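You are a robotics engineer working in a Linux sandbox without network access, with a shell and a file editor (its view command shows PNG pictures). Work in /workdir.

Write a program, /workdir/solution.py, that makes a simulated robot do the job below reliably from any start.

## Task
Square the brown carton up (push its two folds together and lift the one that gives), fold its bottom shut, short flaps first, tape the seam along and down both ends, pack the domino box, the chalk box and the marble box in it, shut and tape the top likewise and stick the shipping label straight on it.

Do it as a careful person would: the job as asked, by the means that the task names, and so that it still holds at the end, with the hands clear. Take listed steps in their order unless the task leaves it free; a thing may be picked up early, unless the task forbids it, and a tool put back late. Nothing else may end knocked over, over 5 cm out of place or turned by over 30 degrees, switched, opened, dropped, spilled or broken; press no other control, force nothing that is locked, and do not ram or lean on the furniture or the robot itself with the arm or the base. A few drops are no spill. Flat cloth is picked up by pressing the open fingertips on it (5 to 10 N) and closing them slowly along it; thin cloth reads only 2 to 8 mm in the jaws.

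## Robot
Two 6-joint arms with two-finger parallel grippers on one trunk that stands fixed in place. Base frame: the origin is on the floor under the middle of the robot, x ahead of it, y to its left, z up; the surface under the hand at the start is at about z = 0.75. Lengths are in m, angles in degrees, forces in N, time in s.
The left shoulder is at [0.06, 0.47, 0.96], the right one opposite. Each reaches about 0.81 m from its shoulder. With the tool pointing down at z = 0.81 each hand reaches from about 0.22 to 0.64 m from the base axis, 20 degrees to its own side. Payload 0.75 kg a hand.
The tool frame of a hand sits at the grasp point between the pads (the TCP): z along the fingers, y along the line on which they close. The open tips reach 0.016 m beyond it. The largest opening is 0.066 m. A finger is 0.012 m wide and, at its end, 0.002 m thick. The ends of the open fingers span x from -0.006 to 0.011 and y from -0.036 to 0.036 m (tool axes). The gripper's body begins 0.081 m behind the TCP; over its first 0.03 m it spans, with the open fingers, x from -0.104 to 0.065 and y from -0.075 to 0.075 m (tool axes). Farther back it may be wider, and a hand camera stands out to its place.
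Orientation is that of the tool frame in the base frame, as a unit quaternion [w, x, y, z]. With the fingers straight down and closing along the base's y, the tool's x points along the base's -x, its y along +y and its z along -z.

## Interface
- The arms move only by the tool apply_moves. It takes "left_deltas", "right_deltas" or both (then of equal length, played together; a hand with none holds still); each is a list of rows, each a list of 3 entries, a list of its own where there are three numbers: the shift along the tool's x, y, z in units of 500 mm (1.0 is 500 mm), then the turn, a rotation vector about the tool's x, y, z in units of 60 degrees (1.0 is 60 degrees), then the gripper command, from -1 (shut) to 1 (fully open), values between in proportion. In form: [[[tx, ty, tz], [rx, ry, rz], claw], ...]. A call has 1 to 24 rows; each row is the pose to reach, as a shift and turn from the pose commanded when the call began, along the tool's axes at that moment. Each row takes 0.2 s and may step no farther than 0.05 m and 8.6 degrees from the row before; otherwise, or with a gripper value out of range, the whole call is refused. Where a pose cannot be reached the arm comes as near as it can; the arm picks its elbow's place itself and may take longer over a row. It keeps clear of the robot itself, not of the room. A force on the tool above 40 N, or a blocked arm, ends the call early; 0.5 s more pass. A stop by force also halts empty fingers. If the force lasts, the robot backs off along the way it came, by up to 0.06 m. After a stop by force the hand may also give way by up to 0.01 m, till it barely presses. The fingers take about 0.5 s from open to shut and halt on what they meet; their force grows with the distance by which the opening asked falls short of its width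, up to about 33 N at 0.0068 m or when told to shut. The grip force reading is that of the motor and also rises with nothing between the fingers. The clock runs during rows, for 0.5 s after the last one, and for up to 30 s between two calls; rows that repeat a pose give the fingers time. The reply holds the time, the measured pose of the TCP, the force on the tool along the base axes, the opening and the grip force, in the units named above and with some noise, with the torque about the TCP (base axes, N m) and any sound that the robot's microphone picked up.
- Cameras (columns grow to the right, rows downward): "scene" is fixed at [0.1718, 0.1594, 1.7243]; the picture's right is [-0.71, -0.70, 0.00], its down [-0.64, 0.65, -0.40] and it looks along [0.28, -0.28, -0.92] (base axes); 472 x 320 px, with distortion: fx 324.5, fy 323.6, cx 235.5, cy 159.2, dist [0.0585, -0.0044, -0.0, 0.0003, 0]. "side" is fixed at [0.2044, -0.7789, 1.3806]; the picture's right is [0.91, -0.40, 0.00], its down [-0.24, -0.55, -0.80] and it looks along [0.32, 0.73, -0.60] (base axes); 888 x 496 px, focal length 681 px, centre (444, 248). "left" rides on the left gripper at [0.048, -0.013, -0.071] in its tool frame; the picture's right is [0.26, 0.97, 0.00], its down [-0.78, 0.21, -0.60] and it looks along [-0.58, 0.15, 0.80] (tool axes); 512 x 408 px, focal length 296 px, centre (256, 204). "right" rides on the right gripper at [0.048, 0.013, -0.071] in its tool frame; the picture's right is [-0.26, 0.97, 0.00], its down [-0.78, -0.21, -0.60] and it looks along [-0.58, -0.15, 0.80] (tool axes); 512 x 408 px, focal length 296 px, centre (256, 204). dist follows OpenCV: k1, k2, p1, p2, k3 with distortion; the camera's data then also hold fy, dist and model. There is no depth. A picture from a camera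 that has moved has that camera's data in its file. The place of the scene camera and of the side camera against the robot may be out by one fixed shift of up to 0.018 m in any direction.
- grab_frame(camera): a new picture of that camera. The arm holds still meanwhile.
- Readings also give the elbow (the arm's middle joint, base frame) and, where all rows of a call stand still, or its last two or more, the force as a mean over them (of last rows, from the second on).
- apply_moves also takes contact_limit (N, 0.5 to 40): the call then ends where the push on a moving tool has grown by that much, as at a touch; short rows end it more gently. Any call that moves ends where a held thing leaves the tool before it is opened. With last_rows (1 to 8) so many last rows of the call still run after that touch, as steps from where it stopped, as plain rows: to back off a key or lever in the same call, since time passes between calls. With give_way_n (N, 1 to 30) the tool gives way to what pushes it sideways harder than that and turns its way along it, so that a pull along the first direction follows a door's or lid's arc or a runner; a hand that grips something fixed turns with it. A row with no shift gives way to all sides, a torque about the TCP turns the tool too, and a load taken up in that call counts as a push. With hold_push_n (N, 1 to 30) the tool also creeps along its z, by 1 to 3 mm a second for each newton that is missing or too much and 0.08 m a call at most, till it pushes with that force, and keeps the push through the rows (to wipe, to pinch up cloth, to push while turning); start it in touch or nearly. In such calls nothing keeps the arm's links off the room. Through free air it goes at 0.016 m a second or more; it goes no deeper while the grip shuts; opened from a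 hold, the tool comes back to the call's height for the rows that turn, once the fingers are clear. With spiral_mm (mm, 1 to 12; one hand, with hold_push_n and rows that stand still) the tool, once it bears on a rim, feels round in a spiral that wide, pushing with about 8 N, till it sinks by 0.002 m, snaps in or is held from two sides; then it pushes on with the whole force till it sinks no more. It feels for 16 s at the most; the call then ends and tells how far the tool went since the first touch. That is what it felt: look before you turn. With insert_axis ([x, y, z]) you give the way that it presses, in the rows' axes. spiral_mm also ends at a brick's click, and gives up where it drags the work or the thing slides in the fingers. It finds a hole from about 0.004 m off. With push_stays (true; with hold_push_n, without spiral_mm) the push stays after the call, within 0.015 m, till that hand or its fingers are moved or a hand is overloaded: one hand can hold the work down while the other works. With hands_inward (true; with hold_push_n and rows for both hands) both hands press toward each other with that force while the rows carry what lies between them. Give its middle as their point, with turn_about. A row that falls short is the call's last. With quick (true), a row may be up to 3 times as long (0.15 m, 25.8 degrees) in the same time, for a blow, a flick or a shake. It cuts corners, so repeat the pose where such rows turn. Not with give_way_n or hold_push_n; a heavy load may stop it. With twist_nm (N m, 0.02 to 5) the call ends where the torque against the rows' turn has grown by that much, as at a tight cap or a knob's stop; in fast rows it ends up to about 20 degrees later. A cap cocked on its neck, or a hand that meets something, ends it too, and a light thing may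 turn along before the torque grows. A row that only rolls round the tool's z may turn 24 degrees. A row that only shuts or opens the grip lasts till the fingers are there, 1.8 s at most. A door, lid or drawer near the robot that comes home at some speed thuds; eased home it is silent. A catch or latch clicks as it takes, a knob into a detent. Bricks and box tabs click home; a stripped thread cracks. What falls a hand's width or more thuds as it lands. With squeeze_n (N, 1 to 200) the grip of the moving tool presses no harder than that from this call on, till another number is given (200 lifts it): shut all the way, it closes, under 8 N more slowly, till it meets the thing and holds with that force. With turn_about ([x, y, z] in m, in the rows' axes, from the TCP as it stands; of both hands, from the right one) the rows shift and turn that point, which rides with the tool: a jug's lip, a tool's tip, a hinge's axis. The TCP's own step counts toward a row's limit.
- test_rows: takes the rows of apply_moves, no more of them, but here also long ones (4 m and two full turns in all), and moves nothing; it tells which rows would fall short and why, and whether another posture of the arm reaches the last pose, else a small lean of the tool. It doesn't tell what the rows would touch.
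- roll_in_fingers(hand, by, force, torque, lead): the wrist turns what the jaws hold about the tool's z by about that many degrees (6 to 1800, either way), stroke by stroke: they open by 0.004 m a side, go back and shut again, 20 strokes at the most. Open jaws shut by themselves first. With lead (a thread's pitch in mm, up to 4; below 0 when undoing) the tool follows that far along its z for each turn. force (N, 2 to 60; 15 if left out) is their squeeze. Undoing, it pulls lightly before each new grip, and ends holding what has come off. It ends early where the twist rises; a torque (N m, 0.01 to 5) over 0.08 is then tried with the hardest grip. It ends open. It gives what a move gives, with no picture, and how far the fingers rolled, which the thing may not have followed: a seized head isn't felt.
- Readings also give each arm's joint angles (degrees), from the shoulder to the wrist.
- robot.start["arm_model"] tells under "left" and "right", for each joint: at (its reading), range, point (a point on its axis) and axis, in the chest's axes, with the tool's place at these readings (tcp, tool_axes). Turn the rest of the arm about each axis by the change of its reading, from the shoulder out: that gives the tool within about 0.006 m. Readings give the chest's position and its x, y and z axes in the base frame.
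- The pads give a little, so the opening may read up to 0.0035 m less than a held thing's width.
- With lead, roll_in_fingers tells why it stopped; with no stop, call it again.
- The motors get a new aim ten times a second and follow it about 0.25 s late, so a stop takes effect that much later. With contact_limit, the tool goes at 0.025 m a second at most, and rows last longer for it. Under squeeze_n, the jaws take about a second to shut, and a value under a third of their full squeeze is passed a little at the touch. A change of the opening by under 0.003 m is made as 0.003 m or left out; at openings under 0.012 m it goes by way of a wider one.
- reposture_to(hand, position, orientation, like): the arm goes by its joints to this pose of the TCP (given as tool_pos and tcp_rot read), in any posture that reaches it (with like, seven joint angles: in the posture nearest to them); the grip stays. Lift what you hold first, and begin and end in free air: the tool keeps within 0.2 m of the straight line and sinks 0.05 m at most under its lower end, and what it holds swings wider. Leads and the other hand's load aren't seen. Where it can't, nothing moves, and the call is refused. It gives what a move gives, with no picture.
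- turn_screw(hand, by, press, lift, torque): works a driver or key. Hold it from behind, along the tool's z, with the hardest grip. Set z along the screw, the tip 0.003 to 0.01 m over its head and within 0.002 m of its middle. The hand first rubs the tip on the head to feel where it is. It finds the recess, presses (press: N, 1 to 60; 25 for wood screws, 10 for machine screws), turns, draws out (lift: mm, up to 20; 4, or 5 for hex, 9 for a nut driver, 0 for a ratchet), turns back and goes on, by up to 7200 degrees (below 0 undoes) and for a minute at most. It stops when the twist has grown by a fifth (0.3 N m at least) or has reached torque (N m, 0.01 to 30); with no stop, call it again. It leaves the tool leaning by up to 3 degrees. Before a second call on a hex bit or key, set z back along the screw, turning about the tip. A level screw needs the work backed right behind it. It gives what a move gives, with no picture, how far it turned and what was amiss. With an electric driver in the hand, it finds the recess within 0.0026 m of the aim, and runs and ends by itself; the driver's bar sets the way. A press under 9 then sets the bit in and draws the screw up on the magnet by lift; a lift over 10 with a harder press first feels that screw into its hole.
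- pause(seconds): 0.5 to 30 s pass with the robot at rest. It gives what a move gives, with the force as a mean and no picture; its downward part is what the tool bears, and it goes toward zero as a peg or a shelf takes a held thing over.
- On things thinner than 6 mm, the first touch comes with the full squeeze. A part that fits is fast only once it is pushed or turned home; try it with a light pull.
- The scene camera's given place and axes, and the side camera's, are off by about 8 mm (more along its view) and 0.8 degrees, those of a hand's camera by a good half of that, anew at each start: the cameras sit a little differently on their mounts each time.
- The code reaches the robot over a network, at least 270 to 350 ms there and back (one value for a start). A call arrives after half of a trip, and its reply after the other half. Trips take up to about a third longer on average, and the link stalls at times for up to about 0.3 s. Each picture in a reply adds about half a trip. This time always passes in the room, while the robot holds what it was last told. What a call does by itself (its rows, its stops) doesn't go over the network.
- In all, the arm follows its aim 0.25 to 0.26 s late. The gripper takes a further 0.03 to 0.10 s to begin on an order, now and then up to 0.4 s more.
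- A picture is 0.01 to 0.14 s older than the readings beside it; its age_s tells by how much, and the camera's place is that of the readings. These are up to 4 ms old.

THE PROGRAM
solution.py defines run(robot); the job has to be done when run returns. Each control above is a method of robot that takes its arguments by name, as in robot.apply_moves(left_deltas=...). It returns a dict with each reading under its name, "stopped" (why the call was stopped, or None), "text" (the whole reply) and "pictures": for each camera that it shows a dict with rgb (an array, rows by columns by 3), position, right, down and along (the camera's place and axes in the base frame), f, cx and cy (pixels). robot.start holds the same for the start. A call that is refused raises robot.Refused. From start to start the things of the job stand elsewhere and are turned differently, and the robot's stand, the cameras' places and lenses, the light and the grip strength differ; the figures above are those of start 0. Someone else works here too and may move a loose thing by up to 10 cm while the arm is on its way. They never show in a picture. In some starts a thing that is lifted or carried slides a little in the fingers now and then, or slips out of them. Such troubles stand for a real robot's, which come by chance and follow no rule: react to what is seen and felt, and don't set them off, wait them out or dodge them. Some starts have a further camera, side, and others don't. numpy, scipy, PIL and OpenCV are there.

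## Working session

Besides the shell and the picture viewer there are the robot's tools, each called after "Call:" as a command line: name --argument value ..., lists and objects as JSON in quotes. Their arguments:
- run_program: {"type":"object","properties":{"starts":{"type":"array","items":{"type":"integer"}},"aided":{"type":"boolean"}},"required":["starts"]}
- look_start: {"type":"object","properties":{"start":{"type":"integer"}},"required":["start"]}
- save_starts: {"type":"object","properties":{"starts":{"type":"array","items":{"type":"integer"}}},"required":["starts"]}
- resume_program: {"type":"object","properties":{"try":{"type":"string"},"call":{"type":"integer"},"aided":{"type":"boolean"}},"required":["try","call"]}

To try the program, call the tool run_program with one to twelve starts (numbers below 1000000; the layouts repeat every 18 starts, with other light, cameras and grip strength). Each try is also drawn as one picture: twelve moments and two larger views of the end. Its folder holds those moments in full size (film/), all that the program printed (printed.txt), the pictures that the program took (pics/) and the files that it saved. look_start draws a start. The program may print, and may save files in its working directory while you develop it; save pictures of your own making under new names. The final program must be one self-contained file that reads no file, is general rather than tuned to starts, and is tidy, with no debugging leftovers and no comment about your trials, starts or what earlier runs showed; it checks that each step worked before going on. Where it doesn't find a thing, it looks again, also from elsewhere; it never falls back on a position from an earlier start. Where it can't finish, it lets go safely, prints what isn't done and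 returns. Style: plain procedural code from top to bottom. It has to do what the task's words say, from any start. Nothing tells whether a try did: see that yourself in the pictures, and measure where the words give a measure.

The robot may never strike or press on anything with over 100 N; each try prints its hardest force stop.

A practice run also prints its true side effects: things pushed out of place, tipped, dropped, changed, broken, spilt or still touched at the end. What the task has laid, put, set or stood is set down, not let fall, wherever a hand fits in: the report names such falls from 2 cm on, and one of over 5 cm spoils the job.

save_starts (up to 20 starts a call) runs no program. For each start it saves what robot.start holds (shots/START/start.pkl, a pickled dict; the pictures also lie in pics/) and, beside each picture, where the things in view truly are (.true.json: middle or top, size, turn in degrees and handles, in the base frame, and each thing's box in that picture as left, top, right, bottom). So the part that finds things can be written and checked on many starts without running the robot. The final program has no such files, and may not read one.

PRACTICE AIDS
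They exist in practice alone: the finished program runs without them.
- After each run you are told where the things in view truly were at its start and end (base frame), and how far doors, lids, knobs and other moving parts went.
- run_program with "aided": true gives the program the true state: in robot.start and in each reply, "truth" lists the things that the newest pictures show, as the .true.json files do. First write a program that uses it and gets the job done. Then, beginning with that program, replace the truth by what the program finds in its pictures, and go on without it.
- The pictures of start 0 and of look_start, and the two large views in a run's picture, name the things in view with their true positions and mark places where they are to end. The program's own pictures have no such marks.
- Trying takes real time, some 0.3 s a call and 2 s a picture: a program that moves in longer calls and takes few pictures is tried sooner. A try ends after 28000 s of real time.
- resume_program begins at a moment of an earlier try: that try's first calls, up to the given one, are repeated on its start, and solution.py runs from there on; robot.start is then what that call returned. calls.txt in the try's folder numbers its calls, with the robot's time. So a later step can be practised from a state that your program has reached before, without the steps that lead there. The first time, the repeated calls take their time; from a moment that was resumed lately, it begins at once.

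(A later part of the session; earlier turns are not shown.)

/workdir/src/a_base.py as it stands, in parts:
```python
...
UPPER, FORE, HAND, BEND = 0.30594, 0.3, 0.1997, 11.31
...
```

```bash
cd /workdir && cat src/a_base.py src/c_room.py
```

```text
import cv2
import numpy as np
from scipy.spatial.distance import cdist
from scipy.spatial.transform import Rotation

HANDS = ('left', 'right')
X, Y, Z = np.eye(3)
S = {}          # what is known: the robot, its last readings, its calibration, the things


class Failed(Exception):
    """A step of the job that could not be done."""


# ---------------------------------------------------------------- geometry

def sind(a):
    return np.sin(np.radians(a))


def cosd(a):
    return np.cos(np.radians(a))


def norm(v):
    return float(np.linalg.norm(v))


def unit(v):
    return np.asarray(v, float) / norm(v)


def wrap(a, period=360):
    return (a + period / 2) % period - period / 2


def heading(a):
    return np.array([cosd(a), sind(a), 0.0])


def yaw_of(v):
    return float(np.degrees(np.arctan2(v[1], v[0])))


def turn(degrees):
    """Rotation matrix of a rotation vector in degrees."""
    return cv2.Rodrigues(np.radians(np.array(degrees, float)))[0]


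def turn_of(R):
    return np.degrees(Rotation.from_matrix(R).as_rotvec())


def axes_zy(z, y):
    """Tool axes with the fingers along z, closing as near along y as can be."""
    z = unit(z)
    y = unit(y - z * np.dot(y, z))
    return np.column_stack([np.cross(y, z), y, z])


def axes_zx(z, x):
    z = unit(z)
    x = unit(x - z * np.dot(x, z))
    return np.column_stack([x, np.cross(z, x), z])


def placed(point, R, offset):
    """The tool pose that brings the tool's point `offset` to `point`."""
    return point - R @ np.asarray(offset, float), R


# ---------------------------------------------------------------- the arms

LIMITS = np.array([[-175, 175], [-104, 70], [2, 178], [-175, 175], [-105, 126], [-175, 175]], float)
UPPER, FORE, HAND, BEND = 0.30594, 0.3, 0.1997, 11.31
SIDE = {'left': -1, 'right': 1}
TIP = 0.016


def about_z(a):
    c, s = cosd(a), sind(a)
    return np.array([[c, -s, 0], [s, c, 0], [0, 0, 1.0]])


def about_y(a):
    c, s = cosd(a), sind(a)
    return np.array([[c, 0, s], [0, 1.0, 0], [-s, 0, c]])


def shoulder(hand):
    return np.array([0.06, -SIDE[hand] * 0.47, 0.96])


def links(hand, q):
    """Elbow, wrist, TCP and tool axes at the joint angles q."""
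    s = SIDE[hand]
    A = about_z(s * q[0])
    B = A @ about_y(q[1] + q[2])
    R = B @ about_z(s * q[3]) @ about_y(q[4]) @ about_z(s * q[5])
    elbow = shoulder(hand) + A @ about_y(q[1] + BEND)[:, 2] * UPPER
    wrist = elbow + B[:, 2] * FORE
    return elbow, wrist, wrist + R[:, 2] * HAND, R


def forward(hand, q):
    return links(hand, q)[2:]


def inverse(hand, p, R, near=None, margin=0.0):
    """Joint angles for a tool pose, in the posture nearest to `near`; None if there are none."""
    s = SIDE[hand]
    d = p - R[:, 2] * HAND - shoulder(hand)
    reach = norm(d)
    if not 0.1 < reach < UPPER + FORE - 0.002 - margin * 0.002:
        return None
    azimuth = yaw_of(d)
    down = np.degrees(np.arccos(d[2] / reach))
    q2 = down - BEND - np.degrees(np.arccos((UPPER ** 2 + reach ** 2 - FORE ** 2) / (2 * UPPER * reach)))
    pitch = down + np.degrees(np.arccos((FORE ** 2 + reach ** 2 - UPPER ** 2) / (2 * FORE * reach)))
    W = (about_z(azimuth) @ about_y(pitch)).T @ R
    found = []
    for f in (1, -1):
        q = np.array([s * azimuth, q2, pitch - q2, s * yaw_of(f * W[:, 2]),
                      f * np.degrees(np.arccos(np.clip(W[2, 2], -1, 1))), s * yaw_of([-f * W[2, 0], f * W[2, 1]])])
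        if (q >= LIMITS[:, 0] + margin).all() and (q <= LIMITS[:, 1] - margin).all():
            found.append(q)
    near = np.array([30, 0, 90, 0, 90, 0]) if near is None else near
    return min(found, key=lambda q: np.abs(q - near).sum()) if found else None


def read_pose(hand):
    w, x, y, z = S['read'][hand + '_tcp_rot']
    return np.array(S['read'][hand + '_tool_pos']), Rotation.from_quat([x, y, z, w]).as_matrix()


def read_joints(hand):
    coarse = np.delete(S['read'][hand + '_joint angles'], 2)
    fine = inverse(hand, *read_pose(hand), near=coarse)
    return coarse if fine is None or np.abs(fine - coarse).max() > 0.5 else fine


def joints(hand):
    """The true joint angles: the readings plus their calibrated offsets."""
    return read_joints(hand) + S[hand]['offset']


def pose(hand):
    return forward(hand, joints(hand))


def aim(hand):
    return forward(hand, S[hand]['aim'])


def gap(hand):
    return S['read'][hand + '_finger_gap']


def claw(width):
    return float(np.clip(2 * width / 0.066 - 1, -1, 1))


def call(name, **arguments):
    reply = getattr(S['robot'], name)(**arguments)
    if 'time' in reply:
        S['read'] = reply
    return reply


def trailing(hand, q, way):
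    """How far the soft joints stay behind their command when they move in the senses `way`."""
    elbow, wrist, tcp, _ = links(hand, q)
    out = heading(SIDE[hand] * q[0])
    load = 9.81 * np.dot(0.85 * elbow + 0.99 * wrist + 0.36 * tcp - 2.2 * shoulder(hand), out)
    friction = np.array([0.17, 0.1 + 0.16 * load, 0.32, 0.23, 0.29, 0.23]) * S[hand]['friction']
    return friction * way + np.array([0, -0.06 - 0.17 * load, -0.5, 0.05, 0.12, 0])


def sync(hand):
    """Command the pose where the arm stands, so that the commanded pose is known exactly."""
    reading = S['read']
    S[hand].update(command=read_pose(hand), aim=joints(hand), way=np.zeros(6), trim=np.zeros(6))
    try:
        call('reposture_to', hand=hand, position=list(reading[hand + '_tool_pos']),
             orientation=list(reading[hand + '_tcp_rot']), like=list(reading[hand + '_joint angles']))
    except S['robot'].Refused:
        pass


def rows_of(hand, commands):
    p0, R0 = S[hand]['command']
    return [[(R0.T @ (p - p0) / 0.5).tolist(), (turn_of(R0.T @ R) / 60).tolist(), float(g)] for p, R, g in commands]


def play(tracks, **options):
    """Run lists of (true joint angles, grip) for one or both arms. False if the robot stopped early."""
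    commands = {hand: [] for hand in tracks}
    last = {hand: S[hand]['command'] for hand in tracks}
    for hand in tracks:
        S[hand]['aim'] = joints(hand)
    for k in range(max(len(track) for track in tracks.values())):
        goal, parts = {}, 1
        for hand, track in tracks.items():
            q, grip = track[min(k, len(track) - 1)]
            arm = S[hand]
            arm['way'] = np.clip(arm['way'] + (q - arm['aim']) / 0.25, -1, 1)
            arm.update(aim=q, grip=grip)
            p, R = forward(hand, q - arm['offset'] + trailing(hand, q, arm['way']) + arm['trim'])
            goal[hand] = p, turn_of(last[hand][1].T @ R)
            parts = max(parts, int(norm(p - last[hand][0]) / 0.049) + 1, int(norm(goal[hand][1]) / 8.4) + 1)
        for hand, (p, spin) in goal.items():
            p0, R0 = last[hand]
            commands[hand] += [(p0 + (p - p0) * i / parts, R0 @ turn(spin * i / parts), S[hand]['grip'])
                               for i in range(1, parts + 1)]
            last[hand] = commands[hand][-1][:2]
    for k in range(0, len(commands[hand]), 24):
        reply = call('apply_moves', **{h + '_deltas': rows_of(h, c[k:k + 24]) for h, c in commands.items()}, **options)
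        for hand in tracks:
            S[hand]['command'] = commands[hand][k:k + 24][-1][:2]
        if reply['stopped'] or 'out of reach' in reply['text']:
            for hand in tracks:
                sync(hand)
            return False
    return True


def track_of(hand, poses):
    """Joint angles along a list of (position, axes[, grip])."""
    q, grip, track = S[hand]['aim'], S[hand]['grip'], []
    for target in poses:
        q, before = inverse(hand, target[0], target[1], near=q), q
        if q is None or (track and np.abs(q - before).max() > 60):
            raise Failed(f'the {hand} hand cannot reach {np.round(target[0], 3)}')
        grip = target[2] if len(target) > 2 else grip
        track.append((q, grip))
    return track


def follow(hold=0, left=None, right=None, **options):
    """Move along lists of poses, one for each row."""
    lists = {hand: poses for hand, poses in zip(HANDS, (left, right)) if poses}
    return play({hand: track_of(hand, poses + poses[-1:] * hold) for hand, poses in lists.items()}, **options)


def between(a, b, count):
    spin = turn_of(a[1].T @ b[1])
    return [(a[0] + (b[0] - a[0]) * i / count, a[1] @ turn(spin * i / count), *b[2:]) for i in range(1, count + 1)]


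def rows_needed(a, b, step):
    return int(max(norm(b[0] - a[0]) / step, norm(turn_of(a[1].T @ b[1])) / min(7, step * 250))) + 1


def move(left=None, right=None, step=0.035, **options):
    """Move one or both tools in a straight line to (position, axes[, grip])."""
    goals = {hand: goal for hand, goal in zip(HANDS, (left, right)) if goal is not None}
    count = max(rows_needed(aim(hand), goal, step) for hand, goal in goals.items())
    return follow(**{hand: between(aim(hand), goal, count) for hand, goal in goals.items()}, **options)


def shift(hand, by, **options):
    p, R = aim(hand)
    return move(**{hand: (p + by, R)}, **options)


def set_grip(hand, grip, hold=2, **options):
    return play({hand: [(S[hand]['aim'], grip)] * (1 + hold)}, **options)


def swing_joints(goals, step=0.04, **options):
    """Move by the joints to (joint angles, grip) for one or both arms."""
    count = 1
    for hand, (q, _) in goals.items():
        way = [forward(hand, S[hand]['aim'] + (q - S[hand]['aim']) * s) for s in np.linspace(0, 1, 11)]
        count = max(count, 1 + int(10 * max(max(norm(a[0] - b[0]) / step, norm(turn_of(a[1].T @ b[1])) / (190 * step))
                                            for a, b in zip(way, way[1:]))))
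    return play({hand: [(S[hand]['aim'] + (q - S[hand]['aim']) * i / count, grip) for i in range(1, count + 1)]
                 for hand, (q, grip) in goals.items()}, **options)


def swing(left=None, right=None, **options):
    goals = {hand: track_of(hand, [goal])[0] for hand, goal in zip(HANDS, (left, right)) if goal is not None}
    return swing_joints(goals, **options)


def reposture(hand, q):
    """Let the robot take an arm to the true joint angles q by its own way, also into another posture."""
    arm = S[hand]
    told = q - arm['offset'] + trailing(hand, q, np.zeros(6))
    p, R = forward(hand, told)
    call('reposture_to', hand=hand, position=p.tolist(), like=np.insert(told, 2, 0).tolist(),
         orientation=np.roll(Rotation.from_matrix(R).as_quat(), 1).tolist())
    arm.update(command=(p, R), aim=q, way=np.zeros(6))


# ---------------------------------------------------------------- room to move

def block(centre, size, R=np.eye(3)):
    return np.array(centre, float), R, np.array(size, float) / 2


def outline(low, high, spacing=0.022):
    """Points along the edges of a box."""
    lines = [np.linspace(a, b, int(abs(b - a) / spacing) + 2) for a, b in zip(low, high)]
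    grid = np.stack(np.meshgrid(*lines, indexing='ij'), -1).reshape(-1, 3)
    return grid[((grid == np.array(low)) | (grid == np.array(high))).sum(1) >= 2]


TRUNK = {'trunk plate': block([-0.07, 0, 0.80], [0.5, 1.4, 0.06]), 'trunk pole': block([0, 0, 1.3], [0.07, 0.07, 1.0])}
HOUSING = np.vstack([outline([-0.017, -0.075, -0.097], [0.017, 0.075, -0.078]),
                     outline([0.02, -0.03, -0.092], [0.068, 0.03, -0.068]),
                     outline([-0.104, -0.026, -0.14], [-0.035, 0.026, -0.09]),
                     outline([-0.035, -0.028, -0.24], [0.028, 0.028, -0.1], 0.035)])
FINGER = np.array([[x, y, z] for z, xs, ys in ((0.016, (-0.003, 0.008), (0.002,)), (-0.003, (-0.01, 0.013), (0, 0.01)),
                                                 (-0.022, (-0.018, 0.019), (0, 0.018)), (-0.04, (-0.025, 0.025), (0.005, 0.025)),
                                                 (-0.06, (-0.025, 0.025), (0.005, 0.03))) for x in xs for y in ys])


def gripper_points(width):
    finger = FINGER + [0, width / 2, 0]
    return np.vstack([finger, finger * [1, -1, 1], HOUSING])


def body(hand, q, grip, load=None):
    """Points on a hand, its forearm and what it holds, with a radius for each."""
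    elbow, wrist, p, R = links(hand, q)
    points = gripper_points((grip + 1) * 0.033)
    points = p + (points if load is None else np.vstack([points, load])) @ R.T
    return np.vstack([points, np.linspace(wrist, elbow, 9)]), np.r_[np.zeros(len(points)), np.full(9, 0.045)]


def distances(points, box):
    """Signed distances of points from a box."""
    d = np.abs((points - box[0]) @ box[1]) - box[2]
    return np.linalg.norm(np.maximum(d, 0), axis=-1) + np.minimum(d.max(-1), 0)


def clearances(solid, boxes):
    return {name: float((distances(solid[0], box) - solid[1]).min()) for name, box in boxes.items()}


def apart(a, b):
    return float((cdist(a[0], b[0]) - a[1][:, None] - b[1]).min())


def joint_way(hand, poses, first):
    """Joint angles along the poses, beginning in the posture nearest to `first`; None where there is no such way."""
    way, q = [], first
    for target in poses:
        q = inverse(hand, target[0], target[1], near=q, margin=4)
        if q is None or (way and np.abs(q - way[-1]).max() > 110):
            return None
        way.append(q)
    return np.array(way)


def ease(way):
    """Degrees that a way keeps from the joints' ends and from a straight wrist or elbow."""
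    return float(min((way - LIMITS[:, 0]).min(), (LIMITS[:, 1] - way).min(), np.abs(way[:, 4]).min() - 12,
                     way[:, 2].min() - 25))


def postures(hand, poses):
    """The ways along the poses with the wrist bent either way, the easier one first."""
    ways = [joint_way(hand, poses, np.array([0, 0, 0, 0, bend, 0])) for bend in (900, -900)]
    return sorted((way for way in ways if way is not None and abs(np.sign(way[:, 4]).sum()) == len(way)), key=ease, reverse=True)
```

```bash
cd /workdir && cut -c1-260 runs/037_start1/printed.txt | head -90; ls runs/037_start1/pics
```

```text
85 ready l [308 -24 991] err [ 0.2 -0.1 -1.2] [0.  0.4 0.4] F [-0.6, -1.4, 2.7] gap 0.0 
85 ready r [ 552 -148 1006] err [ 1.3  0.2 -1.6] [0.  0.1 0.3] F [5.8, 1.4, 2.2] gap 0.0659 
    q  [[73, 19, 88, -40, 45, 64], [29, 23, 78, 20, 43, 52]]
87 50 l [351 -55 978] err [-2.7 -2.5  4.2] [-0.2  0.3 -0.3] F [-5.8, 6.9, 3.8] gap 0.0 
87 50 r [ 506 -118 1005] err [ 6.3 -6.   6.5] [-0.2 -1.3 -0.4] F [10.3, 2.2, 3.0] gap 0.0659 
    carton  mid [ 400 -136  876] u [ 0.85 -0.53  0.  ] v [ 0. -0. -1.] th 85.4 babo=-1 fbo=-1 ft=1 lbo=45 lt=0 rbo=37 rt=-0
88 97 l [344 -92 943] err [8.6 3.3 6.9] [-0.2 -0.9  0.4] F [0.8, 11.2, 4.7] gap 0.0 
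88 97 r [ 491 -100  959] err [ 3.4 -0.5  6.5] [ 0.4 -0.5 -0.2] F [1.0, -0.5, 6.4] gap 0.0657 
    carton  mid [ 401 -144  876] u [ 0.87 -0.5  -0.  ] v [-0.  0. -1.] th 87.4 babo=-2 bat=2 fbo=-2 ft=-3 lbo=88 rbo=86 rt=-0
90 closed l [338 -95 940] err [3.5 0.3 3.8] [-0.  -0.5  0.3] F [-0.8, 6.4, 3.1] gap 0.0 
90 closed r [ 478 -113  951] err [ 1.5  3.3 14.6] [ 0.9 -1.6  0.7] F [6.0, 6.8, 5.2] gap 0.0123 
    carton  mid [ 404 -139  876] u [ 0.88 -0.47  0.  ] v [ 0.  0. -1.] th 90.9 babo=-1 fbo=28 ft=-1 lbo=82 lt=0 rbo=90 rt=-0
MARK trapped call 91
    carton  mid [ 404 -140  876] u [ 0.88 -0.47  0.  ] v [ 0. -0. -1.] th 90.8 babo=-1 bat=2 fbo=28 ft=-1 lbo=82 lt=0 rbo=86
95 takeover l [377 -36 989] err [ 0.8  1.3 -1.4] [ 0.2  0.1 -0. ] F [1.9, -0.5, 3.4] gap 0.0658 
95 takeover r [ 478 -115  950] err [ 1.4  1.3 14.3] [ 0.6 -1.6  0.7] F [0.6, 3.5, 3.3] gap 0.0141 
    carton  mid [ 403 -143  876] u [ 0.89 -0.46 -0.  ] v [ 0.  0. -1.] th 90.7 babo=-1 fbo=26 ft=-1 lbo=82 lt=0 rbo=85 rt=-0
    q  [[56, 24, 78, 11, 39, -17], [37, 17, 98, 19, 24, 55]]
    carton  mid [ 380 -173  889] u [ 0.91 -0.41  0.  ] v [ 0.08  0.18 -0.98] th 90.0 babo=-1 fbo=9 ft=-1 lbo=72 lt=0 rbo=73 rt=-0
98 A l [364 -56 943] err [-0.5  0.4 -0.6] [ 0.4 -0.1 -0. ] F [1.2, -0.6, 2.8] gap 0.0658 
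98 A r [ 440 -161 1004] err [ 0.7 -0.4 -0.6] [-0.1  0.2 -0.1] F [5.3, 3.6, -1.1] gap 0.0202 
    carton  mid [ 379 -174  888] u [ 0.91 -0.41  0.  ] v [ 0.08  0.17 -0.98] th 90.0 babo=-1 fbo=9 ft=-1 lbo=72 lt=0 rbo=73 rt=-0
MARK A call 99
   >> 102 ['stopped in row 22 (right hand): the force on the tool passed its limit at 40 N (the readings are from after the stop); the commanded pose is now the m']
103 B l [363 -56 940] err [-1.6  0.6 -3.7] [ 0.6 -0.2 -0.1] F [0.7, -0.4, -1.2] gap 0.0659 
103 B r [ 429 -170 1005] err [-0.3  0.2  0.8] [-0.1 -0.1  0.2] F [-0.4, 0.7, 10.4] gap 0.0158 
    carton  mid [ 360 -177  890] u [ 0.88 -0.47 -0.05] v [ 0.06  0.21 -0.98] th 89.9 babo=-1 fbo=8 ft=-1 lbo=69 lt=1 rbo=69 rt=-0
106 over l [351 -87 944] err [9.5 6.8 3.4] [ 0.9 -1.1  0.3] F [0.2, 9.6, 1.6] gap 0.0652 
106 over r [ 430 -174 1004] err [ 0.8 -3.3 -0.5] [-1.3 -1.3  1.5] F [-0.9, -8.6, 10.1] gap 0.0174 
    carton  mid [ 369 -195  888] u [ 0.95 -0.3  -0.01] v [ 0.05  0.2  -0.98] th 89.9 babo=-1 fbo=8 ft=-1 lbo=69 lt=1 rbo=69 rt=-0
    carton  mid [ 344 -228  963] u [ 0.99 -0.17  0.03] v [ 0.11  0.53 -0.84] th 89.9 babo=-1 bat=1 fbo=8 ft=3 lbo=69 lt=1 rbo=69 rt=-0
    q  [[63, 33, 73, 4, 34, -6], [23, -16, 113, 32, 48, 37]]
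MARK shut call 108
   >> 109 ['stopped (right hand): the force on the tool passed its limit at 60 N (the readings are from after the stop); the commanded pose is now the measured on']
   >> 111 ['stopped in row 5 (right hand): the force on the tool passed its limit at 48 N (the readings are from after the stop); the commanded pose is now the me']
    gun in tool [  28. -107.  150.] [ 116. -131.  121.] pivot 18 inplane 5 []
   >> 114 ['stopped in row 3 (right hand): the force on the tool passed its limit at 65 N (the readings are from after the stop); the commanded pose is now the me']
    gun in tool [  37. -111.  145.] [ 124. -134.  113.] pivot 20 inplane 4 []
   >> 117 ['stopped in row 15 (right hand): the held thing left the tool; the commanded pose is now the measured one']
118 over l [344 -95 949] err [ 2.  -1.5  8.3] [-0.8 -0.1  0.4] F [-0.6, -1.8, 0.4] gap 0.0659 
118 over r [ 506 -263 1173] err [ 0.2  0.1 -2. ] [-0.2  0.2 -0.1] F [-2.0, -0.7, 0.5] gap 0.0 
   no gun
MARK gun call 119
113_side.json
113_side.png
117_side.json
117_side.png
119_side.json
119_side.png
125_side.json
125_side.png
129_side.json
129_side.png
135_side.json
135_side.png
139_side.json
139_side.png
152_side.json
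152_side.png
```

```bash
cd /workdir && python dev/crop.py 037_start1 2 150 0 650 380 1.4 0 6 && cat dev/crop.py
```

```text
# crop.py run cols x0 y0 x1 y1 scale [first last]: montage of side pictures
import sys,glob,cv2,numpy as np
r,cols,x0,y0,x1,y1=sys.argv[1],*map(int,sys.argv[2:7]); sc=float(sys.argv[7]); F=sorted(glob.glob(f'/workdir/runs/{r}/pics/*_side.png'))
if len(sys.argv)>8: F=F[int(sys.argv[8]):int(sys.argv[9])]
I=[cv2.putText(cv2.resize(cv2.imread(f)[y0:y1,x0:x1],None,fx=sc,fy=sc,interpolation=cv2.INTER_CUBIC),f[-12:-9],(3,14),0,.5,(0,255,255)) for f in F]
while len(I)%cols: I.append(I[0]*0)
cv2.imwrite('/workdir/v/m.png',np.vstack([np.hstack(I[i:i+cols]) for i in range(0,len(I),cols)]))
```

View /workdir/v/m.png

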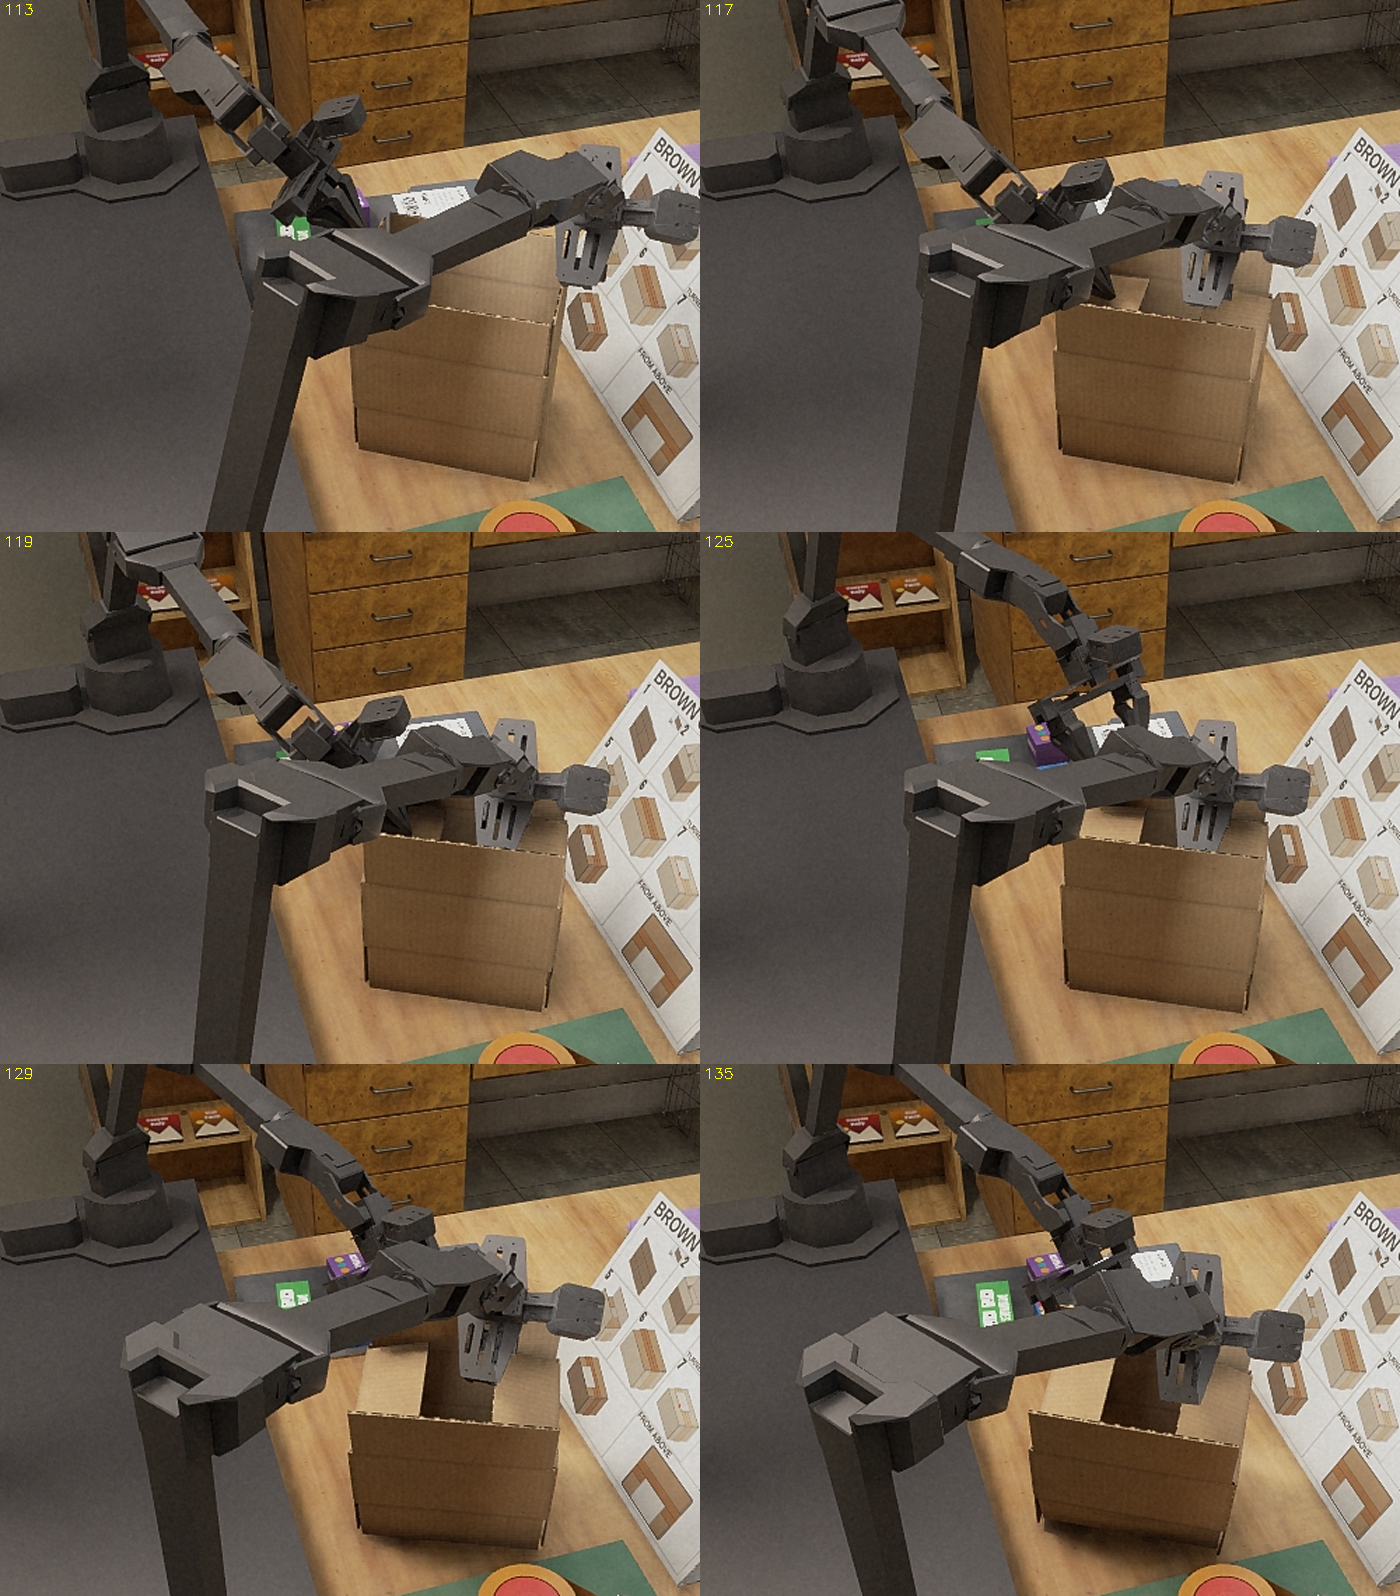

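```bash
cd /workdir && python - <<'E'
import json,glob
f=sorted(glob.glob('shots/1/pics/*scene*.true.json'))
print(f)
for t in (lambda d: d if isinstance(d,list) else d.get('things',d))(json.load(open(f[0]))):
    if 'carton' in t['name']: print(t)
E
cat dev/e20.py; cut -c1-220 runs/033_start1/printed.txt | head -50
```

```text
['shots/1/pics/000_scene.true.json']
{'name': 'brown carton inside', 'top': [0.317, -0.008, 0.828], 'size': [0.208, 0.138], 'yaw': -90.0}
{'name': 'brown carton left wall', 'centre': [0.362, 0.027, 0.758], 'moves': 'turns', 'axis': [-1.0, -0.01, 0.0], 'pivot': [0.362, -0.048, 0.759], 'now': 2.0, 'shut_open': [90.0, 0.0], 'box': [195, 154, 249, 208]}
{'name': 'brown carton front bottom flap', 'centre': [0.273, -0.009, 0.752], 'handles': [[0.243, 0.027, 0.752]], 'moves': 'turns', 'axis': [-0.01, 1.0, 0.0], 'pivot': [0.311, -0.008, 0.752], 'now': 0.0, 'shut_open': [90.0, 0.0], 'box': [221, 171, 280, 223]}
{'name': 'brown carton left bottom flap', 'centre': [0.277, 0.027, 0.758], 'handles': [[0.247, 0.002, 0.759]], 'moves': 'turns', 'axis': [0.01, -1.0, 0.03], 'pivot': [0.315, 0.027, 0.758], 'now': 0.0, 'shut_open': [90.0, 0.0], 'box': [220, 171, 268, 222]}
{'name': 'brown carton back wall', 'centre': [0.363, -0.158, 0.761], 'moves': 'turns', 'axis': [-1.0, -0.01, 0.0], 'pivot': [0.363, -0.268, 0.759], 'now': 178.0, 'shut_open': [90.0, 0.0], 'box': [224, 110, 288, 171]}
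{'name': 'brown carton front top flap', 'centre': [0.451, -0.008, 0.752], 'handles': [[0.481, -0.007, 0.752]], 'moves': 'turns', 'axis': [0.01, -1.0, 0.0], 'pivot': [0.413, -0.008, 0.752], 'now': 0.0, 'shut_open': [90.0, 0.0], 'box': [177, 141, 224, 188]}
{'name': 'brown carton left top flap', 'centre': [0.447, 0.028, 0.758], 'handles': [[0.477, 0.028, 0.758]], 'moves': 'turns', 'axis': [-0.01, 1.0, -0.03], 'pivot': [0.409, 0.027, 0.758], 'now': 0.0, 'shut_open': [90.0, 0.0], 'box': [178, 142, 224, 190]}
{'name': 'brown carton back bottom flap', 'centre': [0.274, -0.158, 0.761], 'handles': [[0.244, -0.194, 0.761]], 'moves': 'turns', 'axis': [0.01, -1.0, 0.0], 'pivot': [0.312, -0.158, 0.761], 'now': 0.0, 'shut_open': [90.0, 0.0], 'box': [251, 122, 307, 184]}
{'name': 'brown carton back top flap', 'centre': [0.452, -0.157, 0.761], 'handles': [[0.481, -0.157, 0.761]], 'moves': 'turns', 'axis': [-0.01, 1.0, 0.0], 'pivot': [0.413, -0.158, 0.761], 'now': 0.0, 'shut_open': [90.0, 0.0], 'box': [207, 125, 236, 153]}
{'name': 'brown carton right wall', 'centre': [0.363, -0.193, 0.754], 'moves': 'turns', 'axis': [-1.0, -0.01, 0.0], 'pivot': [0.363, -0.118, 0.753], 'now': 2.0, 'shut_open': [90.0, 0.0]}
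{'name': 'brown carton right bottom flap', 'centre': [0.278, -0.194, 0.754], 'handles': [[0.248, -0.17, 0.754]], 'moves': 'turns', 'axis': [-0.01, 1.0, -0.03], 'pivot': [0.316, -0.193, 0.754], 'now': -0.0, 'shut_open': [90.0, 0.0]}
def run(robot):
    resume(robot,'032_start1','stand')
    C,K=cframe(); u=K[:,0]
    P=lambda phi,**k: dict(left=short_pose(C,u,phi,40,**k),right=short_pose(C,-u,phi,-40,**k))
    up={h:(p+Z*0.07,R,g) for h,(p,R,g) in P(-25).items()}
    for h in HANDS:
        reposture(h,inverse(h,*up[h][:2],near=A(30,0,90,0,90,0)))
    move(**up); move(**P(-20),step=0.02); show('ready'); qs(); side()
    arcs(P,-20,30,5,hold=1); show('30'); carton()
    arcs(P,30,90,6,hold=1); show('90'); carton(); side()
    arcs(P,90,30,6,hold=1); show('30'); carton()
    arcs(P,30,130,6,hold=1); show('130'); carton(); side(); mark('s130')
    arcs(P,130,60,6,hold=1); show('60'); carton()
    arcs(P,60,130,6,hold=1); call('pause',seconds=8); carton()
    arcs(P,130,60,6,hold=1); show('60'); carton(); side(); mark('short')
83 ready l [390  43 982] err [-0.1 -0.4  0.5] [ 0.   0.1 -0.2] F [1.9, -1.2, 2.9] gap 0.0 
83 ready r [ 394 -244  983] err [ 1.  -0.1  1.3] [-0.1 -0.2  0.2] F [0.9, -0.9, 3.0] gap 0.0 
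    q  [[45, 23, 79, 24, 59, 86], [21, 3, 107, 32, 63, 57]]
85 30 l [395   6 981] err [ 4.   5.2 -1.9] [ 0.6 -0.1  0.6] F [-7.1, 11.8, -1.1] gap 0.0 
85 30 r [ 396 -205  983] err [ 3.7 -5.1  0.2] [-0.4 -0.4 -0.3] F [-6.1, -8.2, -0.4] gap 0.0 
    carton  mid [391 -95 876] u [-0.01  1.    0.  ] v [-0.  0. -1.] th 88.3 babo=1 bat=0 fbo=0 lbo=24 lt=0 rbo=24 rt=-0
86 90 l [394 -29 943] err [2.9 2.6 2.6] [-0.  -0.3  0.3] F [-6.9, 11.6, 1.7] gap 0.0 
86 90 r [ 395 -169  943] err [ 3.4 -1.5  3.4] [ 0.5 -0.5 -0.1] F [-3.2, -3.8, 4.0] gap 0.0 
    carton  mid [390 -95 876] u [-0.01  1.    0.  ] v [ 0.  0. -1.] th 88.5 babo=1 bat=-0 fbo=0 lbo=84 lt=0 rbo=82 rt=-0
88 30 l [392   1 987] err [0.8 0.8 4.2] [-0.3 -0.1  0. ] F [8.4, -9.4, 2.1] gap 0.0 
88 30 r [ 394 -200  984] err [1.8 0.4 0.8] [-0.2  0.1  0.1] F [7.0, 4.5, -0.4] gap 0.0 
    carton  mid [389 -95 876] u [-0.  1.  0.] v [-0.  0. -1.] th 88.5 babo=1 bat=-0 fbo=0 lbo=43 lt=0 rbo=42 rt=-0
89 130 l [390 -27 925] err [-0.6 -3.6 14.6] [-1.4 -0.9 -0.3] F [9.4, -13.8, 4.1] gap 0.0 
89 130 r [ 393 -172  914] err [0.7 3.6 3.8] [ 0.4 -0.2  0.2] F [-0.2, 0.8, 6.5] gap 0.0 
    carton  mid [390 -95 876] u [-0.01  1.    0.  ] v [-0.  0. -1.] th 88.3 babo=1 bat=0 fbo=0 lbo=109 lt=0 rbo=121 rt=-0
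MARK s130 call 90
91 60 l [392 -22 971] err [ 0.6 -0.5  4.6] [-0.2 -0.3 -0. ] F [8.7, -10.7, 1.8] gap 0.0 
91 60 r [ 393 -177  966] err [ 0.6  0.3 -0.3] [-0.2  0.1  0.3] F [7.4, 4.6, -1.0] gap 0.0 
    carton  mid [390 -95 876] u [-0.01  1.    0.  ] v [ 0.  0. -1.] th 88.2 babo=1 bat=0 fbo=0 lbo=60 lt=0 rbo=65 rt=-0
    carton  mid [391 -95 876] u [-0.01  1.    0.  ] v [ 0.  0. -1.] th 87.8 babo=1 bat=0 fbo=0 lbo=110 lt=0 rbo=125 rt=-0
94 60 l [391 -21 970] err [0.  0.5 4.2] [-0.5 -0.5  0.2] F [8.6, -11.7, 2.0] gap 0.0 
94 60 r [ 392 -178  967] err [-0.2  0.2  1.1] [-0.3 -0.  -0.2] F [6.4, 3.9, 0.2] gap 0.0 
    carton  mid [391 -95 876] u [-0.01  1.    0.  ] v [ 0.  0. -1.] th 87.8 babo=1 bat=0 fbo=0 lbo=65 lt=0 rbo=74 rt=-0
MARK short call 95
```

```bash
cd /workdir
cat dev/u.py | head -30; cat dev/dry.py; cat dev/mk.sh; cat src/b_calib.py
```

```text
import os,sys
for f in sorted(os.listdir('/workdir/src')):
    if f.endswith('.py') and f[0]!='z': exec(open('/workdir/src/'+f).read())
import pickle,glob
np.set_printoptions(precision=4, suppress=True, linewidth=170)
def A(*v): return np.array(v,float)
def shots_of(run): return [pickle.load(open(f,'rb')) for f in sorted(glob.glob(f'/workdir/runs/{run}/shot_*.pkl'))]
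def state(run,name):
    a,b=pickle.load(open(f'/workdir/runs/{run}/state_{name}.pkl','rb')); S.update(a); return b
def rect(s,O,a,b,na,nb,res):
    i,j=np.meshgrid(np.arange(na),np.arange(nb)); m=project(s,O+i[...,None]*res*a+j[...,None]*res*b).astype(np.float32)
    return cv2.remap(s['rgb'],m[...,0],m[...,1],cv2.INTER_CUBIC)
def save(ims,cols=None,name='a'):
    cols=cols or len(ims); H=max(i.shape[0] for i in ims); W=max(i.shape[1] for i in ims); M=np.zeros(((len(ims)+cols-1)//cols*H,cols*W,3),np.uint8)
    for k,i in enumerate(ims):
        if i.ndim==2: i=np.dstack([i]*3)
        M[k//cols*H:k//cols*H+i.shape[0],k%cols*W:k%cols*W+i.shape[1]]=i
    cv2.imwrite(f'/workdir/v/{name}.png',M[:,:,::-1])
# dry.py eN.py : runs an experiment on a kinematic mock; prints reach failures and smallest clearances per call
import sys,os,traceback,builtins
exec(open('/workdir/dev/u.py').read())
os.makedirs('/tmp/dry',exist_ok=True); os.chdir('/tmp/dry')
exec(open('/workdir/dev/dbg.py').read()); exec(open('/workdir/dev/'+sys.argv[1]).read())
def yawR(a): return turn(Z*a)
def room1():
    n=turn(Y*30)
    return dict(TRUNK,table=block([.6,0,.70],[.86,2,.1]),stand=block(A(.59,-.167,.75)+n@A(.003,0,.15),[.006,.425,.3],n),
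        feeder=block([.513,.226,.793],[.12,.118,.076],yawR(-95)),domino=block([.273,.247,.773],[.14,.05,.034],yawR(-98)),
        chalk=block([.361,.214,.77],[.09,.054,.028],yawR(-91)),marble=block([.375,.323,.778],[.055,.055,.045]),**({} if DBG.get('load') is not None else dict(gun=block([.37,-.41,.788],[.31,.125,.064],yawR(10)))))
def line():
    f=[x for x in traceback.extract_stack() if x.name=='run']; return f[-1].lineno if f else 0
def play(tracks,**o):
    worst={}; q5=99; lim=99
    for k in range(max(map(len,tracks.values()))):
        for h,tr in tracks.items(): S[h]['aim'],S[h]['grip']=tr[min(k,len(tr)-1)]
        B={h:body(h,S[h]['aim'],S[h]['grip'],DBG.get('load') if h=='right' else None) for h in HANDS}
        for h in tracks:
            q=S[h]['aim']; q5=min(q5,abs(q[4])); lim=min(lim,(q-LIMITS[:,0]).min(),(LIMITS[:,1]-q).min())
            for n,d in clearances(B[h],room1()).items(): worst[h[0]+':'+n]=min(worst.get(h[0]+':'+n,9),d)
        worst['arms']=min(worst.get('arms',9),apart(*B.values()))
    bad=' '.join('%s=%.0f'%(k,v*1000) for k,v in worst.items() if v<0.025)+(' q5=%.0f'%q5 if q5<20 else '')+(' lim=%.0f'%lim if lim<8 else '')
    if bad.strip() or '-v' in sys.argv: builtins.print('line',line(),bad,[np.round(S[h]['aim']).astype(int).tolist() for h in tracks])
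    return True
def reposture(h,q):
    if q is None: raise Failed('reposture unreachable')
    S[h]['aim']=q
def call(n,**k): return S['read']
def joints(h): return S[h]['aim']
show=carton=side=mark=picture=qs=gun=lambda *a,**k:None
def expect(C,t): DBG['fake']=(C,t,np.cross(t,Z))
print=lambda *a,**k:None
try: run(None); builtins.print('ok')
except Failed as e: builtins.print('FAILED line',[x.lineno for x in traceback.extract_tb(e.__traceback__) if x.name=='run'],e)
#!/bin/bash
# mk.sh experiment.py : solution.py = src (without z_) + dbg + experiment
cd /workdir; cat $(ls src/[a-y]*.py) dev/dbg.py dev/$1 > solution.py; python -m py_compile solution.py


# ---------------------------------------------------------------- cameras and their calibration

SURVEY = {
    'left': [[67, 0, 110, -21, 75, 52], [67, -5, 112, -21, 53, 111], [38, 30, 58, 7, 93, 89],
             [0, 19, 117, 78, 80, 24], [33, 6, 128, 97, 45, 23], [-9, 8, 131, 79, 69, -12],
             [38, 29, 65, 18, 89, -50], [18, 15, 82, 14, 88, -94], [72, 0, 109, -34, 90, -26]],
    'right': [[39, 21, 68, 5, 102, 79], [56, 8, 102, -24, 70, 96], [53, -16, 121, 26, 43, 61],
              [72, 6, 117, -42, 93, 9], [71, 8, 119, -56, 70, -5], [24, 19, 83, 14, 80, -82],
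              [37, 34, 45, 3, 115, -58], [-2, 26, 107, 72, 85, -4], [-19, -6, 133, 56, 65, 3]]}


def begin(robot):
    S.update(robot=robot, read=robot.start, table=0.75)
    for hand in HANDS:
        p, R = read_pose(hand)
        shot = robot.start['pictures'][hand]
        Rc = Rotation.from_matrix(np.column_stack([shot['right'], shot['down'], shot['along']])).as_matrix()
        S[hand] = dict(offset=np.zeros(6), trim=np.zeros(6), friction=np.ones(6), grip=1.0,
                       mount=(R.T @ (shot['position'] - p), R.T @ Rc))
    for hand in HANDS:
        sync(hand)


def camera_pose(hand, q, mount):
    p, R = forward(hand, q)
    return p + R @ mount[0], R @ mount[1]


def picture(hand):
    """A picture from a hand, with its camera's calibrated place."""
    shot = call('grab_frame', camera=hand)['pictures'][hand]
    p, R = camera_pose(hand, joints(hand), S[hand]['mount'])
    return dict(rgb=np.asarray(shot['rgb'], np.uint8), p=p, R=R, f=shot['f'], c=np.array([shot['cx'], shot['cy']]) - 0.5,
                hand=hand, q=read_joints(hand), tool=pose(hand), gap=gap(hand))


def project(shot, points):
    local = (np.asarray(points, float) - shot['p']) @ shot['R']
    return shot['c'] + shot['f'] * local[..., :2] / np.maximum(local[..., 2:], 1e-3)


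def rays(shot, pixels):
    flat = (np.asarray(pixels, float) - shot['c']) / shot['f']
    return np.concatenate([flat, np.ones(flat.shape[:-1] + (1,))], -1) @ shot['R'].T


def on_level(shot, pixels, z):
    d = rays(shot, pixels)
    return shot['p'] + d * ((z - shot['p'][2]) / np.minimum(d[..., 2], -1e-3))[..., None]


def feature_tracks(shots):
    """Spots of texture seen in three or more pictures: picture index, spot index, pixel, first guess of the spots."""
    sift = cv2.SIFT_create(2500, contrastThreshold=0.01)
    found = []
    for shot in shots:
        keys, words = sift.detectAndCompute(cv2.cvtColor(shot['rgb'], cv2.COLOR_RGB2GRAY), None)
        pixels = np.array([key.pt for key in keys]) - 0.25
        spots = on_level(shot, pixels, 0.76)
        keep = (spots[:, 0] > 0.15) & (spots[:, 0] < 1.0) & (np.abs(spots[:, 1]) < 0.7)
        found.append((pixels[keep], words[keep], spots[keep]))
    group = {}
    for i, (pa, wa, sa) in enumerate(found):
        for j, (pb, wb, sb) in enumerate(found[:i]):
            pairs = np.array([(m[0].queryIdx, m[0].trainIdx) for m in cv2.BFMatcher().knnMatch(wa, wb, k=2)
                              if len(m) == 2 and m[0].distance < 0.78 * m[1].distance], int).reshape(-1, 2)
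            a, b = pairs.T
            pairs = pairs[(np.linalg.norm(sa[a] - sb[b], axis=1) < 0.13) & (np.linalg.norm(pa[a] - pb[b], axis=1) > 4)]
            if len(pairs) < 12:
                continue
            _, good = cv2.findEssentialMat((pa[pairs[:, 0]] - shots[i]['c']) / shots[i]['f'],
                                           (pb[pairs[:, 1]] - shots[j]['c']) / shots[j]['f'],
                                           np.eye(3), cv2.RANSAC, 0.999, 1 / shots[i]['f'])
            if good is not None and (good > 0).sum() >= 12:
                for a, b in pairs[good.ravel() > 0]:
                    joined = group.get((i, a), {(i, a)}) | group.get((j, b), {(j, b)})
                    group.update({member: joined for member in joined})
    tracks = sorted({tuple(sorted(t)) for t in group.values() if len(t) >= 3 and len({i for i, _ in t}) == len(t)})
    if len(tracks) < 60:
        raise Failed('too little texture on the table to calibrate the arms')
    return (np.array([i for t in tracks for i, _ in t]), np.array([n for n, t in enumerate(tracks) for _ in t]),
            np.array([found[i][0][k] for t in tracks for i, k in t]),
            np.array([np.median([found[i][2][k] for i, k in t], axis=0) for t in tracks]))


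def corrected(hand, x):
    """Joint offsets and camera mount of one hand out of the vector of both hands' corrections."""
    x = x[:12] if hand == 'left' else x[12:]
    return x[:6], (S[hand]['mount'][0] + x[6:9] / 1000, S[hand]['mount'][1] @ turn(x[9:]))


def adjust(shots, tracks):
    """Bundle adjustment of the joint offsets, the camera mounts and the spots."""
    view, spot, pixels, first = tracks
    spread = np.array([2, 1, 1, 4, 2, 4, 5, 5, 5, 0.5, 0.5, 0.5] * 2)
    centre, focal = np.array([s['c'] for s in shots])[view], np.array([s['f'] for s in shots])[view, None]

    def misses(x, spots):
        fixes = {hand: corrected(hand, x) for hand in HANDS}
        places = [camera_pose(s['hand'], s['q'] + fixes[s['hand']][0], fixes[s['hand']][1]) for s in shots]
        local = np.einsum('nij,ni->nj', np.array([R for _, R in places])[view],
                          spots[spot] - np.array([p for p, _ in places])[view])
        return centre + focal * local[:, :2] / local[:, 2:] - pixels

    x, spots = np.zeros(24), first.copy()
    for k in range(24):
        r = misses(x, spots)
        weight = 2 / np.sqrt(1 + (r ** 2).sum(1) / max(0.7, 30 * 0.75 ** k) ** 2)[:, None, None]
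        Jx = np.stack([(misses(x + d, spots) - r) / 1e-4 for d in np.eye(24) * 1e-4], -1) * weight
        Js = np.stack([(misses(x, spots + d) - r) / 1e-6 for d in np.eye(3) * 1e-6], -1) * weight
        hold = 1 / (0.03 if k < 6 else 0.2) ** 2
        D, B, g = np.tile(np.eye(3) * hold, (len(spots), 1, 1)), np.zeros((len(spots), 3, 24)), (spots - first) * hold
        np.add.at(D, spot, np.einsum('nki,nkj->nij', Js, Js))
        np.add.at(B, spot, np.einsum('nki,nkj->nij', Js, Jx))
        np.add.at(g, spot, np.einsum('nki,nk->ni', Js, r * weight[..., 0]))
        D = np.linalg.inv(D)
        A = np.einsum('nki,nkj->ij', Jx, Jx) + np.diag(spread ** -2) - np.einsum('nki,nkj->ij', B, D @ B)
        step = -np.linalg.solve(A, np.einsum('nki,nk->i', Jx, r * weight[..., 0]) + x / spread ** 2
                                - np.einsum('nki,nk->i', D @ B, g))
        x = x + step
        spots = spots - np.einsum('nij,nj->ni', D, g + B @ step)
    error = np.linalg.norm(misses(x, spots), axis=1)
    sure = (np.bincount(spot, error) / np.bincount(spot) < 0.8) & (np.sqrt(D[:, 2, 2]) < 0.002)
    return x, spots[sure], float(np.median(error))


def calibrate():
    """Look at the table from many sides and work out the true joint angles and camera places."""
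    shots, lags = [], {hand: [] for hand in HANDS}
    for k in range(len(SURVEY['left'])):
        swing_joints({hand: (np.array(SURVEY[hand][k], float), 1.0) for hand in HANDS})
        call('pause', seconds=0.5)
        for hand in HANDS:
            arm = S[hand]
            lags[hand].append((trailing(hand, arm['aim'], arm['way']) - trailing(hand, arm['aim'], 0 * arm['way']),
                               arm['aim'] - joints(hand)))
            shots.append(picture(hand))
    x, spots, error = adjust(shots, feature_tracks(shots))
    for hand in HANDS:
        arm = S[hand]
        given, short = np.moveaxis(np.array(lags[hand]), 1, 0)
        arm['friction'] = 1 + (given * short).sum(0) / ((given ** 2).sum(0) + 0.4)
        arm['offset'], arm['mount'] = corrected(hand, x)
        arm['aim'] = arm['aim'] + arm['offset']
    for shot in shots:
        q = shot['q'] + S[shot['hand']]['offset']
        shot['p'], shot['R'] = camera_pose(shot['hand'], q, S[shot['hand']]['mount'])
        shot['tool'] = forward(shot['hand'], q)
    S.update(survey=shots, spots=spots, error=error, lags=lags, x=x)
```

```bash
cd /workdir && python - <<'E'
import cv2,numpy as np
a=cv2.imread('runs/037_start1/pics/113_side.png')[40:240,300:470]
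b=cv2.imread('runs/037_start1/pics/125_side.png')[0:200,280:450]
c=cv2.imread('runs/037_start1/pics/135_side.png')[70:270,420:590]
cv2.imwrite('v/m.png',np.hstack([cv2.resize(x,None,fx=3,fy=3,interpolation=cv2.INTER_CUBIC) for x in(a,b,c)]))
E
```

```text
(no output)
```

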